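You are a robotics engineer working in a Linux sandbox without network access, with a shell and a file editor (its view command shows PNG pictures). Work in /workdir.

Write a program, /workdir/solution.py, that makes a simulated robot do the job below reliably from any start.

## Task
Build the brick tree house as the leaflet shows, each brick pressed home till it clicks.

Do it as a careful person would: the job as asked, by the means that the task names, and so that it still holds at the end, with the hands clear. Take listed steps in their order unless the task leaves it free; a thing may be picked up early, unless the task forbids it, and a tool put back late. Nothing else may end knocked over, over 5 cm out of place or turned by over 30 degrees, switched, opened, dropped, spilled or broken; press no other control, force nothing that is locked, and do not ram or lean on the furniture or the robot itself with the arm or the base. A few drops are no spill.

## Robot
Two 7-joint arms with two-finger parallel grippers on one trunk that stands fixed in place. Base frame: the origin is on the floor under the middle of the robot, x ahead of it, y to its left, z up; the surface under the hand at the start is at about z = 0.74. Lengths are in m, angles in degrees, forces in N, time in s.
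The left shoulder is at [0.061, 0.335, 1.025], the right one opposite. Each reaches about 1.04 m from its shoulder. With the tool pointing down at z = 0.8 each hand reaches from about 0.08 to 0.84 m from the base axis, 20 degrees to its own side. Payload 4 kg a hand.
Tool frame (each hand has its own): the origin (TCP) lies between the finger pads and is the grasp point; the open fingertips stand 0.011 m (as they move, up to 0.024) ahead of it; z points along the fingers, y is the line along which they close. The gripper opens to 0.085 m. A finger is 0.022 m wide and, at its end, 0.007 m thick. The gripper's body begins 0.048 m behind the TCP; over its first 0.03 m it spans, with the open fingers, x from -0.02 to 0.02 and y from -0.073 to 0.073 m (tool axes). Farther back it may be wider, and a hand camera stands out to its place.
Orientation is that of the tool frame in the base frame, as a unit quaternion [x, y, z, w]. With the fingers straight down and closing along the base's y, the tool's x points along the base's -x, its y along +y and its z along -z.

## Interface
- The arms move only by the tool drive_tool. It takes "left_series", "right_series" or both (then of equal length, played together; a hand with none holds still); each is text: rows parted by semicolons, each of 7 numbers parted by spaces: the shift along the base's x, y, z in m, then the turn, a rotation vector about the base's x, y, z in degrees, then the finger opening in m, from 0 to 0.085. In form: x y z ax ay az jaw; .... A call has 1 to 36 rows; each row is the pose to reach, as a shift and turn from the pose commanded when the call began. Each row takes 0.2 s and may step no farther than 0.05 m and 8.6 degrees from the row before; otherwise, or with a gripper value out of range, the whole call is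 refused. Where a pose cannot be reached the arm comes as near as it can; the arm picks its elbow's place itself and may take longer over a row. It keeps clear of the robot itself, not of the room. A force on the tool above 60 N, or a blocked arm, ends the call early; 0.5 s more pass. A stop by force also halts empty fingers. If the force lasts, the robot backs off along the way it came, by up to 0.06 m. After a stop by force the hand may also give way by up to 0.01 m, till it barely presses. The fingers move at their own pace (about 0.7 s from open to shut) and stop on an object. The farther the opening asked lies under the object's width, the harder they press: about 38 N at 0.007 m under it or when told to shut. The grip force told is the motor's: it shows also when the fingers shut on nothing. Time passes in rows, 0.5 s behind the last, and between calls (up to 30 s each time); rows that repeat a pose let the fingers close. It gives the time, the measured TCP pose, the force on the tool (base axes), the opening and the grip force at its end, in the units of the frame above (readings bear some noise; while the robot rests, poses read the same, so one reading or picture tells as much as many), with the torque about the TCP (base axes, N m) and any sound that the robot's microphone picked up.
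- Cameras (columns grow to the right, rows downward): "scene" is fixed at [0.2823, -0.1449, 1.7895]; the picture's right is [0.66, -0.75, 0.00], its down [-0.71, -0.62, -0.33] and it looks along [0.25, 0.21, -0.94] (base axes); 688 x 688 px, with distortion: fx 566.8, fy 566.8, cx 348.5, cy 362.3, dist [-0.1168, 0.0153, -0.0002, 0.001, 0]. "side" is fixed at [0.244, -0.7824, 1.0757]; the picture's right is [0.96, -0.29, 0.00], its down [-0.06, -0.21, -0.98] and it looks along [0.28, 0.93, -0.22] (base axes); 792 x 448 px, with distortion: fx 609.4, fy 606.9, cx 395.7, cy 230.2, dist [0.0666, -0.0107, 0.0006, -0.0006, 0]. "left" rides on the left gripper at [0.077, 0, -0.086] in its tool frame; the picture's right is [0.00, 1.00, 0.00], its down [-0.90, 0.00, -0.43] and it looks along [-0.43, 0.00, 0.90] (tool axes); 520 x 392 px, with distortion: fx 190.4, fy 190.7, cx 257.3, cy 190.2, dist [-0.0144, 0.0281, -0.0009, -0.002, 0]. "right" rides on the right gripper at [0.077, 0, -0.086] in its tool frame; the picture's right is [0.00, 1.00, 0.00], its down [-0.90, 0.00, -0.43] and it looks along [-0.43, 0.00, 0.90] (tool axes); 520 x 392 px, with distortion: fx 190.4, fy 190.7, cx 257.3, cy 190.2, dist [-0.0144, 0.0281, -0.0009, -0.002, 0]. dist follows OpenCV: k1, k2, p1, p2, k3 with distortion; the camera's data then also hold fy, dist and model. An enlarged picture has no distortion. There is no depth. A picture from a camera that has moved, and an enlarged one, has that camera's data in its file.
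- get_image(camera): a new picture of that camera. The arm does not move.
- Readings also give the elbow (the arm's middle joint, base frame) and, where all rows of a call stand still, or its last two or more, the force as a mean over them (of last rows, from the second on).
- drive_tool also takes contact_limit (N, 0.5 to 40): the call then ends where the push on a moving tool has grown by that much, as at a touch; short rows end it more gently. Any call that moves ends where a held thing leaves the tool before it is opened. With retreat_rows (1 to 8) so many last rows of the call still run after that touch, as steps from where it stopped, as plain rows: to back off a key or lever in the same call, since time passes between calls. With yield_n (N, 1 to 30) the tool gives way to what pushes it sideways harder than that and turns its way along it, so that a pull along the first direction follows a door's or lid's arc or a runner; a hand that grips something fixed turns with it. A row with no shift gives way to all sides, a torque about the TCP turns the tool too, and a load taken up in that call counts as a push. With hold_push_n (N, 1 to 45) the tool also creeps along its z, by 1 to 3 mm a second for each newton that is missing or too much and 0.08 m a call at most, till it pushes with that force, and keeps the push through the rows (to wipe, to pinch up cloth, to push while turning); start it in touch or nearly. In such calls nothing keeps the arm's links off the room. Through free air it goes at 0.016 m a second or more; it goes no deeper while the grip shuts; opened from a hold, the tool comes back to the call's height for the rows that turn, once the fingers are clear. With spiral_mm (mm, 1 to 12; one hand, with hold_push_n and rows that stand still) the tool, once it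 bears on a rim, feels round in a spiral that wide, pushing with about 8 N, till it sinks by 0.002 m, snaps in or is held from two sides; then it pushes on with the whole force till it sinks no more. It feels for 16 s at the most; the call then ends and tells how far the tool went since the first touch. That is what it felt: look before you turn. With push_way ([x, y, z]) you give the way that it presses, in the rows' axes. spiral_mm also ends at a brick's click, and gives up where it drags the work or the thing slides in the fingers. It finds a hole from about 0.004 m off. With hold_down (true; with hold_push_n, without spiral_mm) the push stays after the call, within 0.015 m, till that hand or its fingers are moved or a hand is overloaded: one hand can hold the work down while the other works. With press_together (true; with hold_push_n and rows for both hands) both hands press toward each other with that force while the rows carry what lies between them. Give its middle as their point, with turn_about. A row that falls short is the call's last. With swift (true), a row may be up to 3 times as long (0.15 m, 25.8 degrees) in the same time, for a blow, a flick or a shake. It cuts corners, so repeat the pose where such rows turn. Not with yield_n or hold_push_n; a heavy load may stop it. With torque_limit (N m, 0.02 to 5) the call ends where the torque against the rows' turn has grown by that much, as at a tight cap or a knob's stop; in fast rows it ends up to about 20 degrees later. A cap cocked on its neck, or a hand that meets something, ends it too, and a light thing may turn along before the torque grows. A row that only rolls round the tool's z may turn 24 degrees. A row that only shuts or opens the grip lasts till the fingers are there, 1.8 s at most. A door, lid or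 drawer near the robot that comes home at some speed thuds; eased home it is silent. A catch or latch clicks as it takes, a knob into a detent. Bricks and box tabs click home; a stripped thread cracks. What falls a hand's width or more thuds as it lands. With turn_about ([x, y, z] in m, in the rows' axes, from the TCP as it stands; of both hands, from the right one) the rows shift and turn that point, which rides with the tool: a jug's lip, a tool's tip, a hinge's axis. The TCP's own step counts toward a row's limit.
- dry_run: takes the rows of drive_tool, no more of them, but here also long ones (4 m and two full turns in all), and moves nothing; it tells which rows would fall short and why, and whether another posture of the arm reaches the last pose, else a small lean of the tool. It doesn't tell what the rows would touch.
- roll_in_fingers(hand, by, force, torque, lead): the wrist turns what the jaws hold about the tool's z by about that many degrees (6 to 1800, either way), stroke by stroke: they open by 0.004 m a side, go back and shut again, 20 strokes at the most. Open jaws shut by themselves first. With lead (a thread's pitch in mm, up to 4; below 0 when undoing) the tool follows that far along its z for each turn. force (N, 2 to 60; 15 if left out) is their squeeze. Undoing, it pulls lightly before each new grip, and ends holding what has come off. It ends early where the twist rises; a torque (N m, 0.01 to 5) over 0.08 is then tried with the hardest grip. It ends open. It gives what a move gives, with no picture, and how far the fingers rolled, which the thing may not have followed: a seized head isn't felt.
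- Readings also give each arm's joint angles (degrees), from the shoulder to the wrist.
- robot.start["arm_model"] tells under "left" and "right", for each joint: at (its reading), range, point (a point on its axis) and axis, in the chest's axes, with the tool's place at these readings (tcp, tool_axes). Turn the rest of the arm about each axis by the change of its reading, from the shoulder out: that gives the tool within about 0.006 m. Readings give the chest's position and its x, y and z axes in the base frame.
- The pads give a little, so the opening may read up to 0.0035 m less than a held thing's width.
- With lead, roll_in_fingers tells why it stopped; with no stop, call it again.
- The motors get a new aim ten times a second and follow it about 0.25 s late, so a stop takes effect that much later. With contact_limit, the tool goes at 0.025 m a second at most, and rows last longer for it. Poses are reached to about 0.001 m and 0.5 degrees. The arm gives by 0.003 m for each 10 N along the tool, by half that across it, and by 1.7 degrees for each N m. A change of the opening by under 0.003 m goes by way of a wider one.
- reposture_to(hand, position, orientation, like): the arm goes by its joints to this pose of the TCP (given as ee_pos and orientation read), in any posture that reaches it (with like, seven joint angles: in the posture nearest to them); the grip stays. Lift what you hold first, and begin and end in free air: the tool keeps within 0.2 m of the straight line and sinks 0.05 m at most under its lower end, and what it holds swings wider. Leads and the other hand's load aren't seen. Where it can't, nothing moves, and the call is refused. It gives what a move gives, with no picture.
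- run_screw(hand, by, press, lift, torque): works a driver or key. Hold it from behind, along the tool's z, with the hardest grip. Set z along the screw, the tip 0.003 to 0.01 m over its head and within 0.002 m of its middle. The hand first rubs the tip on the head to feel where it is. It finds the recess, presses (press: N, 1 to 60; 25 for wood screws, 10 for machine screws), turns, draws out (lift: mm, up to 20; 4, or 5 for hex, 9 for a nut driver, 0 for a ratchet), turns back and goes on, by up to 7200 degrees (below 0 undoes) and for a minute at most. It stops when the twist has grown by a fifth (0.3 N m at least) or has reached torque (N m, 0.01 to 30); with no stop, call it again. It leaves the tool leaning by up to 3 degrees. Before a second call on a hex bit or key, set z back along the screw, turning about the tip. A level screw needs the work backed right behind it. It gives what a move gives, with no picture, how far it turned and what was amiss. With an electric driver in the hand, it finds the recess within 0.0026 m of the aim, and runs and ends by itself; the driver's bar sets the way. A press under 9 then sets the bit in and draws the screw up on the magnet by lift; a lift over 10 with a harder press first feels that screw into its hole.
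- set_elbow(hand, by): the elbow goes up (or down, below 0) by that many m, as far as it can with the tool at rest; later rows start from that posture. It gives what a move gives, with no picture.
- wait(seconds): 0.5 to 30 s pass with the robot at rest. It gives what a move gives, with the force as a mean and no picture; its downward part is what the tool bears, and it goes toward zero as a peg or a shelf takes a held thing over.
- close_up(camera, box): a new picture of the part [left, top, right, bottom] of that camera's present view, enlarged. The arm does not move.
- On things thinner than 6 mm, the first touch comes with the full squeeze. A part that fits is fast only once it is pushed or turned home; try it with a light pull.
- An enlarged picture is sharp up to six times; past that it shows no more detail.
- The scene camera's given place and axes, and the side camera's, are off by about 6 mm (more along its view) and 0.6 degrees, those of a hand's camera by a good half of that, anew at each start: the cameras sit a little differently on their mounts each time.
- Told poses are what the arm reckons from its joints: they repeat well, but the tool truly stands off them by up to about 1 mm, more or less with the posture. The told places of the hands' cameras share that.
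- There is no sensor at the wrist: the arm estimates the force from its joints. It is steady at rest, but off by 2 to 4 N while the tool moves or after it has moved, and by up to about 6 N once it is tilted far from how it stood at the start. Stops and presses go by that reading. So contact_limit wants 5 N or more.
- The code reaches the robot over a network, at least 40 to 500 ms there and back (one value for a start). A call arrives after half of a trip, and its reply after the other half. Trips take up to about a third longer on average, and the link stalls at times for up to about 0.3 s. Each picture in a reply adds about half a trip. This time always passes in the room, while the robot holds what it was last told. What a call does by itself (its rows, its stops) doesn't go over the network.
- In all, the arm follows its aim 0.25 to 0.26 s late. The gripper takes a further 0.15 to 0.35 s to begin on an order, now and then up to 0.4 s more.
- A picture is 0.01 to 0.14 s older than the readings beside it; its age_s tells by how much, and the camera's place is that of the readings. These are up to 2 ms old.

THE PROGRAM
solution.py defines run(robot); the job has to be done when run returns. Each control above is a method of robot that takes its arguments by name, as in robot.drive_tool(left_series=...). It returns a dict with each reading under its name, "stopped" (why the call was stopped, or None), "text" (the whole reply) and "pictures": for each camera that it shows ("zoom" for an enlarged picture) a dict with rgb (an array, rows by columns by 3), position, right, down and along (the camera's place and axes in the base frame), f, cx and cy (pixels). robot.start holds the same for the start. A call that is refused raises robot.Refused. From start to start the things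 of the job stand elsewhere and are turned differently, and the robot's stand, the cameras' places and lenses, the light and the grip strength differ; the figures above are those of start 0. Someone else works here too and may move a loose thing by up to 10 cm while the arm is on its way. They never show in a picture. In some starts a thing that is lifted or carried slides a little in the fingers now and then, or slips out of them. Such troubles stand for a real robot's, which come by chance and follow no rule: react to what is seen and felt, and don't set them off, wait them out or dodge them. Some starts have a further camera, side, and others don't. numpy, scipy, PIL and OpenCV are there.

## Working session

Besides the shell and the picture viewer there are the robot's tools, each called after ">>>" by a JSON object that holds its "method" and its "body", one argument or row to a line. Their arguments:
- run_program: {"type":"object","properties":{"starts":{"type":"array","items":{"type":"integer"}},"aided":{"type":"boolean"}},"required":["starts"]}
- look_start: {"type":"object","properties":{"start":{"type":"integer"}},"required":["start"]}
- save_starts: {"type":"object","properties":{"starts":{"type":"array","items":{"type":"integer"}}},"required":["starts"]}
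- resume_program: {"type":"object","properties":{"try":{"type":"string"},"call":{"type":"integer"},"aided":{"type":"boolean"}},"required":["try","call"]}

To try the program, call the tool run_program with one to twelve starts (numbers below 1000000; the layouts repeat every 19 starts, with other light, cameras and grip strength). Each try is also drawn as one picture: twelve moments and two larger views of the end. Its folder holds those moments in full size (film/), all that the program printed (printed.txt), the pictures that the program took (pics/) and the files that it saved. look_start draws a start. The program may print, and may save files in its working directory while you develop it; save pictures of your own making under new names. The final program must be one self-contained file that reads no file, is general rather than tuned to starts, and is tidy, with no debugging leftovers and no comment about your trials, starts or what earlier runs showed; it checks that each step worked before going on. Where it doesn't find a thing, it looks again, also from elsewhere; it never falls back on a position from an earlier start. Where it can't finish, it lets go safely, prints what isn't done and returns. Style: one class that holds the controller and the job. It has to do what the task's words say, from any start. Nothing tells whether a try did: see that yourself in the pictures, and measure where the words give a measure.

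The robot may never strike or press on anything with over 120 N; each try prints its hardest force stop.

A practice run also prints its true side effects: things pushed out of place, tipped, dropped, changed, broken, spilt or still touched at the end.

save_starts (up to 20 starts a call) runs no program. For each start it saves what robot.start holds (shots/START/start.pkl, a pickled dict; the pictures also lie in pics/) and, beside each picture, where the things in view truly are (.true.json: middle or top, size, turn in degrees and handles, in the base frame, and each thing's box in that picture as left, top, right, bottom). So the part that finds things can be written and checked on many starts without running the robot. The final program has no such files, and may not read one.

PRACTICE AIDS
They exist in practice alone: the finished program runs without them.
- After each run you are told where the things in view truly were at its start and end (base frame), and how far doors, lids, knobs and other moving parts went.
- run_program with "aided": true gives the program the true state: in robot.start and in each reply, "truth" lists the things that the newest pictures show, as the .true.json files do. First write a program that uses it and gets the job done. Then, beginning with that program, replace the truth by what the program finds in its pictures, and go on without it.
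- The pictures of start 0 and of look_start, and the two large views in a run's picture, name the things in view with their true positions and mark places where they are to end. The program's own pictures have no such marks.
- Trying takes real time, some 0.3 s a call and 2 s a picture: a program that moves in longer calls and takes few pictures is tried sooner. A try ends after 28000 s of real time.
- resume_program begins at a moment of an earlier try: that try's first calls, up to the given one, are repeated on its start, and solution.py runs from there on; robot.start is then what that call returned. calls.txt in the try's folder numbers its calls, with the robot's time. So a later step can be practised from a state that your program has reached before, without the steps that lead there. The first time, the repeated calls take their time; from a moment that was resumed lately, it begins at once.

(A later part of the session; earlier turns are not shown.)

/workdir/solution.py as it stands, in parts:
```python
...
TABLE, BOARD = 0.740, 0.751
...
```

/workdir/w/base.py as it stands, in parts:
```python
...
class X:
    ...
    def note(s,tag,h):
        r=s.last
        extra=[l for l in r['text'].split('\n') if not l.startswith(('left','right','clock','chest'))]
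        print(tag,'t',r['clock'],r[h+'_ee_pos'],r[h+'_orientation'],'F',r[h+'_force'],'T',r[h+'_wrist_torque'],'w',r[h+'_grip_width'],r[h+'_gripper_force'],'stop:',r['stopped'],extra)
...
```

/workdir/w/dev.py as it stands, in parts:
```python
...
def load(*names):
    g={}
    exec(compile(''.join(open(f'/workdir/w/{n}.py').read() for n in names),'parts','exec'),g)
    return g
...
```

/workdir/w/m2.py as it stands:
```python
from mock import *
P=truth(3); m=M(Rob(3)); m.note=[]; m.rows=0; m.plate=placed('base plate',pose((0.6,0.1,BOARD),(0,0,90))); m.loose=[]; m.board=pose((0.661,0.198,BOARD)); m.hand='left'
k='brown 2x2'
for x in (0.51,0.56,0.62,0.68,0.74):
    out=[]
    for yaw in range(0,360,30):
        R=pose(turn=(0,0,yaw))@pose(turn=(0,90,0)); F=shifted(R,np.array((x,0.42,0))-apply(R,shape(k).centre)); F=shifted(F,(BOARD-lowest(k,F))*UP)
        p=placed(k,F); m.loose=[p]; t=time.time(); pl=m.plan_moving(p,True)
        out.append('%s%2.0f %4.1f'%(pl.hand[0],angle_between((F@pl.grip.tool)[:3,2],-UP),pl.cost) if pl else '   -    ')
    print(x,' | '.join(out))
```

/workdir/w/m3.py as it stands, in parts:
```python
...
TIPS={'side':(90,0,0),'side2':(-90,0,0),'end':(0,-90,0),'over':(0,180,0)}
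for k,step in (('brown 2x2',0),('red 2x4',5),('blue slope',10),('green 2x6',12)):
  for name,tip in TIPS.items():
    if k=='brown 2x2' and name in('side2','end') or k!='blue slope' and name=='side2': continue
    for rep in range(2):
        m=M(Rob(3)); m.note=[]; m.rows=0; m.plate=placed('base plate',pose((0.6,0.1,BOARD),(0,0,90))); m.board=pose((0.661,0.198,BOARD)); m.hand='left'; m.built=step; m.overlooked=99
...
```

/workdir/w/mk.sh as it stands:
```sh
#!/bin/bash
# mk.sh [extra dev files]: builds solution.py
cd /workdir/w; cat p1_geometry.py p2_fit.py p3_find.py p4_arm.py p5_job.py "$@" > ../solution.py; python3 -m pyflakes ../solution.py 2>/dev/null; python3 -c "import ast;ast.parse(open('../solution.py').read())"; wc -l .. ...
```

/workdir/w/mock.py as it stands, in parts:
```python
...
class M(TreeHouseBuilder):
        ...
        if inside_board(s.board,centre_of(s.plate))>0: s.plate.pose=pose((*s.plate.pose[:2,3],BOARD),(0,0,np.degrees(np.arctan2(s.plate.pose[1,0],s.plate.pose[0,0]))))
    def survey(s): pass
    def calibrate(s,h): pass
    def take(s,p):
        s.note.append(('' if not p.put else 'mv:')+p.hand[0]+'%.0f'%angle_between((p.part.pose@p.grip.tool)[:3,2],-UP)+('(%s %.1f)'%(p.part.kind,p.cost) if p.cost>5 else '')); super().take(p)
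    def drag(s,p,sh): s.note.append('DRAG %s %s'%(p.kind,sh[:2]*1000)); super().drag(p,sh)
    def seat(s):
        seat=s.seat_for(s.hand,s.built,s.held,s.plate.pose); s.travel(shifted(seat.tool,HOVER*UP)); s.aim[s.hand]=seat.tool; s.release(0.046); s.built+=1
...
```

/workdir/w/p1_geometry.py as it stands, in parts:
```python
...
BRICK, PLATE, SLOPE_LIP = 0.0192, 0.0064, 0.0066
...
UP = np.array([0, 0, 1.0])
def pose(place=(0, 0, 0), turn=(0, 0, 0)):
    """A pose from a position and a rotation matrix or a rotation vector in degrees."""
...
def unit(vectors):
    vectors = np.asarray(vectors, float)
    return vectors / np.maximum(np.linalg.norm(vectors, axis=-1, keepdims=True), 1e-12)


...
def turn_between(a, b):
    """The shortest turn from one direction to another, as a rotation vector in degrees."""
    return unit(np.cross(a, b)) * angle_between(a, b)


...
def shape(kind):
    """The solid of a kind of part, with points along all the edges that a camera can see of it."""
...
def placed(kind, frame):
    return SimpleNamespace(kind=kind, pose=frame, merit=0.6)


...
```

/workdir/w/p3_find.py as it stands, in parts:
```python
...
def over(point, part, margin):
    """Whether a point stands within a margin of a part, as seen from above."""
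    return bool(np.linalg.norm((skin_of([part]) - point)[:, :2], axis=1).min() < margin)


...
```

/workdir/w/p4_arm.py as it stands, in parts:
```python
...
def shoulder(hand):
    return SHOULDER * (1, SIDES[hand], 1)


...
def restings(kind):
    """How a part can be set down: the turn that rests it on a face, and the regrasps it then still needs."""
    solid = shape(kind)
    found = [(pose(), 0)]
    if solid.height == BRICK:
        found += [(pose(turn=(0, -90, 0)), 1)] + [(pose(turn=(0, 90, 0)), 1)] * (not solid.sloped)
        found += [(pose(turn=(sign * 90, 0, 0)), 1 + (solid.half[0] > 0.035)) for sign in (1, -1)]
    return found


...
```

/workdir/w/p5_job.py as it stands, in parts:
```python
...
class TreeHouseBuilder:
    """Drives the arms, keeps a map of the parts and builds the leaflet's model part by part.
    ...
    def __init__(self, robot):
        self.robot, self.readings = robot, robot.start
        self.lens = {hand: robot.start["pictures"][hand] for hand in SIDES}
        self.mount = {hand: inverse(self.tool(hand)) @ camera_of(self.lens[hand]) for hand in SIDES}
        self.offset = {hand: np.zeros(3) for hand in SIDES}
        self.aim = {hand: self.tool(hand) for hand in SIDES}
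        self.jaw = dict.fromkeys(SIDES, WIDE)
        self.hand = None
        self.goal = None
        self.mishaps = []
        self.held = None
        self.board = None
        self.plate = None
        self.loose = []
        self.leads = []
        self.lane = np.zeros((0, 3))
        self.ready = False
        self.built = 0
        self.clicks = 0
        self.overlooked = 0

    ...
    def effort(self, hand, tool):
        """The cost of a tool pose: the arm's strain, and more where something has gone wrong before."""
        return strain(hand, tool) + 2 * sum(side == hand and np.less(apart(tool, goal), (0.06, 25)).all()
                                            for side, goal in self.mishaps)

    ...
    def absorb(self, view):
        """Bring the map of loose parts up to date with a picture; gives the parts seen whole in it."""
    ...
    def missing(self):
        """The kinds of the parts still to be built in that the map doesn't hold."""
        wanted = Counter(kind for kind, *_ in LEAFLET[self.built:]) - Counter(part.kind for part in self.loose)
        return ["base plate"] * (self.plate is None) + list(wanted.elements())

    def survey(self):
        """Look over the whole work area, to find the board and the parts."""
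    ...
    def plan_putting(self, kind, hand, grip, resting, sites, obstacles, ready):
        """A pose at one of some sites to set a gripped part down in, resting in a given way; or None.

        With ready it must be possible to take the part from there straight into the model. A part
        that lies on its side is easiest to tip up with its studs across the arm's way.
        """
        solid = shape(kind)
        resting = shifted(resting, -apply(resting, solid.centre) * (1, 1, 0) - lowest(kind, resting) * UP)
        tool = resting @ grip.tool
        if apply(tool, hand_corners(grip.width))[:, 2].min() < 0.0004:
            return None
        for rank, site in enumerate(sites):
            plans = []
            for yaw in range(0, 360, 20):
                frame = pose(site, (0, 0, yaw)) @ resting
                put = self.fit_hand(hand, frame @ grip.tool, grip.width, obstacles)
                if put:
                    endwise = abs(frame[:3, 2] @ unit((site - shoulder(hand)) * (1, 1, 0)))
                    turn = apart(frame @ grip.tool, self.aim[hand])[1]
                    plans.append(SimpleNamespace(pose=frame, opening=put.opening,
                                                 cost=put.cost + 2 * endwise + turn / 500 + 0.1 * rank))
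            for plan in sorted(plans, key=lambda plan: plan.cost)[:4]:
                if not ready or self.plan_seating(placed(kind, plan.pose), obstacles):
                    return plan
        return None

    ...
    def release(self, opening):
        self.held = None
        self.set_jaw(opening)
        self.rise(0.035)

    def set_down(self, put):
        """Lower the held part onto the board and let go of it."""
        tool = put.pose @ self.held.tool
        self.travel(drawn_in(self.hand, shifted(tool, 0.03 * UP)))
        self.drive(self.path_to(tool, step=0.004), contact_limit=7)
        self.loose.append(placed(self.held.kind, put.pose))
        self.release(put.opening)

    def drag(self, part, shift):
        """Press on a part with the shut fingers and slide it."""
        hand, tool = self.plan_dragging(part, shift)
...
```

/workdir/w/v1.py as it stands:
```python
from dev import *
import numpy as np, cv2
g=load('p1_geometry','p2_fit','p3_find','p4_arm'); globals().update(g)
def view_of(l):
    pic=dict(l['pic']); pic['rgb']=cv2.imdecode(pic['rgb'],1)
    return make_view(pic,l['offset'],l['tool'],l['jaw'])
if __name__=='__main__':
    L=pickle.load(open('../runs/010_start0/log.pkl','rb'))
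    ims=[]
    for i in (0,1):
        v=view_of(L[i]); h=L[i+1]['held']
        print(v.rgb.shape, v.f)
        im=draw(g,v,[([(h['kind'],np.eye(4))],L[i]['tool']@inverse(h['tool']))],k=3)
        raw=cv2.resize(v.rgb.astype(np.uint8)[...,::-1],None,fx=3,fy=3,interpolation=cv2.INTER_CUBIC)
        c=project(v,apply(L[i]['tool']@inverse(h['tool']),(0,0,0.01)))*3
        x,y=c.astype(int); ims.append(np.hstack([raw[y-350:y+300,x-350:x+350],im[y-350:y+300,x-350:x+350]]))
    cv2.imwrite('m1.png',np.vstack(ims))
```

```bash
cd /workdir/w; python3 - <<'P'
def sub(f,a,b,n=1):
    t=open(f).read(); assert t.count(a)==n,(f,a,t.count(a)); open(f,'w').write(t.replace(a,b))
f='p4_arm.py'
sub(f,'''    """How a part can be set down: the turn that rests it on a face, and the regrasps it then still needs."""
    solid = shape(kind)
    found = [(pose(), 0)]
    if solid.height == BRICK:
        found += [(pose(turn=(0, -90, 0)), 1)] + [(pose(turn=(0, 90, 0)), 1)] * (not solid.sloped)
        found += [(pose(turn=(sign * 90, 0, 0)), 1 + (solid.half[0] > 0.035)) for sign in (1, -1)]
    return found
''','''    """How a part can be set down: the turn that rests it, and the regrasps it then still needs.

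    Slopes and plates, which can't stand on an end, are set on an edge from which they tip upright.
    """
    solid = shape(kind)
    tips = (-72, 72) if solid.height == PLATE else (-90, 48 if solid.sloped else 90)
    found = [(pose(), 0)] + [(pose(turn=(0, tip, 0)), 1) for tip in tips]
    if solid.height == BRICK:
        found += [(pose(turn=(sign * 90, 0, 0)), 1 + (solid.half[0] > 0.035)) for sign in (1, -1)]
    return found
''')
f='p5_job.py'
sub(f,'''        self.loose.append(placed(self.held.kind, put.pose))
        self.release(put.opening)
''','''        self.loose.append(placed(self.held.kind, put.pose))
        if put.pose[2, 2] < 0.9:
            self.avoid.append((self.hand, tool))
        self.release(put.opening)
''')
t=open(f).read().replace('self.mishaps','self.avoid').replace("and more where something has gone wrong before","and more where this step has been tried in vain"); open(f,'w').write(t)
sub('mock.py',"    def survey(s): pass\n","""    def survey(s): pass
    def set_down(s,put):
        super().set_down(put); p=s.loose[-1]
        if 0.1<p.pose[2,2]<0.9:
            F=pose(p.pose[:3,3],pose(turn=turn_between(p.pose[:3,2],UP))[:3,:3]@p.pose[:3,:3]); F[2,3]=BOARD; p.pose=F; s.note.append('tip')
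""")
t=open('m3.py').read().replace("(('brown 2x2',0),('red 2x4',5),('blue slope',10),('green 2x6',12))","(('orange 2x8',4),('blue slope',10))").replace("    for rep in range(2):","    if k=='orange 2x8' and name!='over': continue\n    for rep in range(4):"); open('m3.py','w').write(t)
P
(timeout 550 python3 m3.py 1 > mk1.txt 2>&1 & timeout 550 python3 m3.py 2 > mk2.txt 2>&1; wait); cat mk1.txt mk2.txt | cut -c1-200 | grep -v 'end '
```

```text
orange 2x8 over 0.65 0.31 OK 0s mv:l52(28.8) tip l0
orange 2x8 over 0.63 0.40 OK 0s mv:r52(29.2) tip l0
orange 2x8 over 0.51 0.44 OK 0s mv:l52(28.1) tip l0
orange 2x8 over 0.59 -0.15 OK 1s DRAG [-30.   45.4] mv:r52(29.8) tip l0
blue slope side 0.56 -0.18 OK 0s mv:r52(7.8) r0
blue slope side 0.79 -0.07 OK 1s mv:l52(7.1) r0
blue slope side 0.58 -0.19 OK 0s mv:r52(10.6) r0
blue slope side 0.69 0.47 OK 2s mv:l0(21.6) mv:l52(7.9) l0
blue slope side2 0.51 -0.14 OK 0s mv:r52(7.2) r0
blue slope side2 0.76 -0.13 FAIL 29s mv:r8(22.0) mv:r0(21.6) mv:l0(21.5) mv:l0(21.7) mv:l0(21.9) mv:r0(22.1)
blue slope side2 0.65 -0.14 OK 2s mv:r0(21.7) mv:r52(7.1) l0
blue slope side2 0.70 -0.09 OK 4s mv:r0(21.8) mv:r52(7.1) l0
blue slope over 0.77 0.46 OK 0s mv:l44(26.3) tip l0
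blue slope over 0.78 -0.09 OK 0s mv:r37(26.8) tip r0
blue slope over 0.57 0.33 OK 0s mv:l37(27.2) tip l0
blue slope over 0.75 0.39 OK 0s mv:l44(26.2) tip l0
orange 2x8 over 0.58 -0.17 OK 1s DRAG [-17.5  70.2] mv:l52(28.2) tip l0
orange 2x8 over 0.72 -0.19 OK 0s mv:l52(29.9) STOOP0.30 tip l0
orange 2x8 over 0.70 0.31 OK 1s mv:l52(28.8) tip l0
orange 2x8 over 0.63 -0.12 OK 1s mv:l52(28.8) tip l0
blue slope side 0.62 0.38 OK 2s mv:l0(21.5) mv:l52(7.3) l0
blue slope side 0.73 0.57 OK 1s mv:l7(21.5) mv:l52(10.3) l0
blue slope side 0.71 0.30 OK 2s mv:l0(21.4) mv:l52(7.5) l0
blue slope side 0.70 -0.08 FAIL 24s mv:r0(21.8) mv:l0(21.5) mv:l0(21.7) mv:r0(21.9) mv:l0(21.8) mv:l52(7.1)
blue slope side2 0.65 -0.13 FAIL 25s mv:l8(21.7) mv:l0(21.7) mv:r0(21.8) mv:r0(21.6) mv:l0(21.8) mv:l52(7.1)
blue slope side2 0.68 -0.09 OK 4s mv:r0(21.7) mv:r52(7.1) l0
blue slope side2 0.60 -0.14 OK 8s mv:l8(21.6) mv:l0(21.7) mv:r0(21.7) mv:r52(7.0) l0
blue slope side2 0.71 -0.15 FAIL 23s mv:r0(21.8) mv:l0(21.5) mv:l0(21.7) mv:r0(21.8) mv:l0(21.8) mv:l52(7.1)
blue slope over 0.73 -0.13 FAIL 2s DRAG [-164.1   66.1] DRAG [ 0. -0.] DRAG [0. 0.] DRAG [0. 0.] DRAG [0. 0.] DRAG [0. 0.]
blue slope over 0.57 0.45 FAIL 1s DRAG [-7.   9.3] DRAG [0. 0.] DRAG [0. 0.] DRAG [0. 0.] DRAG [0. 0.] DRAG [0. 0.]
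blue slope over 0.59 -0.07 FAIL 4s DRAG [-27.8   9.7] DRAG [ 0. -0.] DRAG [ 0. -0.] DRAG [ 0. -0.] DRAG [ 0. -0.] DRAG [ 0. -0.]
blue slope over 0.50 -0.09 OK 0s mv:r37(27.2) tip r0
```

```bash
cd /workdir/w; sed -i 's/(-90, 48 if solid.sloped/(-90, 53 if solid.sloped/' p4_arm.py; sed -i "s/k='brown 2x2'/k='blue slope'; m.built=10/; s/pose(turn=(0,90,0))/pose(turn=(0,0,90))@pose(turn=(90,0,0))/; s/(0.51,0.56,0.62,0.68,0.74)/(0.53,0.62,0.7)/" m2.py; python3 m2.py
```

```text
0.53 l 0 21.9 | l 0 21.9 | l52  7.6 | l52  7.2 | l52  7.3 | l 0 21.9 | l 0 21.9 | l 0 21.9 | l 0 21.9 | l52  7.3 | l52  7.3 | l 0 21.9
0.62 l 0 21.9 | l 0 21.9 | l 0 21.9 | l52  7.2 | l52  7.3 | l 0 21.9 | l 0 21.9 | l 0 21.9 | l 0 21.9 | l52  7.3 | l52  8.1 | l 0 21.9
0.7 l 0 21.9 | l 0 21.9 | l 0 21.8 | l 0 21.8 | l52  7.2 | l 0 21.9 | l 0 21.9 | l 0 21.9 | l 0 21.8 | l52  7.1 | l 0 21.8 | l 0 21.9
```

```bash
cd /workdir/w; python3 - <<'P'
def sub(f,a,b,n=1):
    t=open(f).read(); assert t.count(a)==n,(f,a,t.count(a)); open(f,'w').write(t.replace(a,b))
sub('p5_job.py',"unit((site - shoulder(hand)) * (1, 1, 0)))\n                    turn","unit((site - shoulder(hand)) * (1, 1, 0)) + 0.15)\n                    turn")
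P
python3 mock.py 3 | cut -c1-300; cat > t6.py <<'P'
# replay the survey of logged runs through absorb, list missing and false parts
from v1 import *
g=load('p1_geometry','p2_fit','p3_find','p4_arm','p5_job'); globals().update(g)
class Rob:
    def __init__(s,n): s.start=pickle.load(open(f'/workdir/shots/{n}/start.pkl','rb'))
for d in sys.argv[1:]:
    L=pickle.load(open('../runs/%s/log.pkl'%d,'rb')); b=TreeHouseBuilder(Rob(0)); b.board=L[9]['board']; t=time.time()
    for l in L[:8]: b.absorb(view_of(l))
    cols={shape(k).colour for k in b.missing()}
    print(d,'%.0fs'%(time.time()-t),'missing',b.missing(),'n',len(b.loose),'leads',[(l.colour,(l.place[:2]*1000).round().tolist(),round(l.area*1e4)) for l in b.leads if l.colour in cols and not any(over(l.place,p,0.015) for p in b.loose)])
P
python3 t6.py 016_start3 016_start12 016_start1 & python3 t6.py 016_start2 016_start9 016_start10; wait; ./mk.sh trace.py
```

```text
The tree house is built: every part clicked home and was seen in its place.
3 5s rows 1171 l0 l0 l7 l8 l15 l15 l15 l0 l14 mv:l0(brown 2x2 20.7) mv:l45(brown 2x2 6.7) l0 l7 l0 l0 l0 l7
016_start2 15s missing [] n 15 leads []
016_start9 16s missing [] n 15 leads []
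016_start10 20s missing [] n 15 leads []
016_start3 19s missing [] n 15 leads []
016_start12 18s missing ['base plate', 'brown 2x2'] n 14 leads [('brown', [762.0, 219.0], 9), ('green', [825.0, 9.0], 150), ('green', [803.0, -58.0], 9), ('brown', [762.0, 219.0], 13), ('green', [855.0, 89.0], 4)]
016_start1 17s missing [] n 15 leads []
1710 ../solution.py
```

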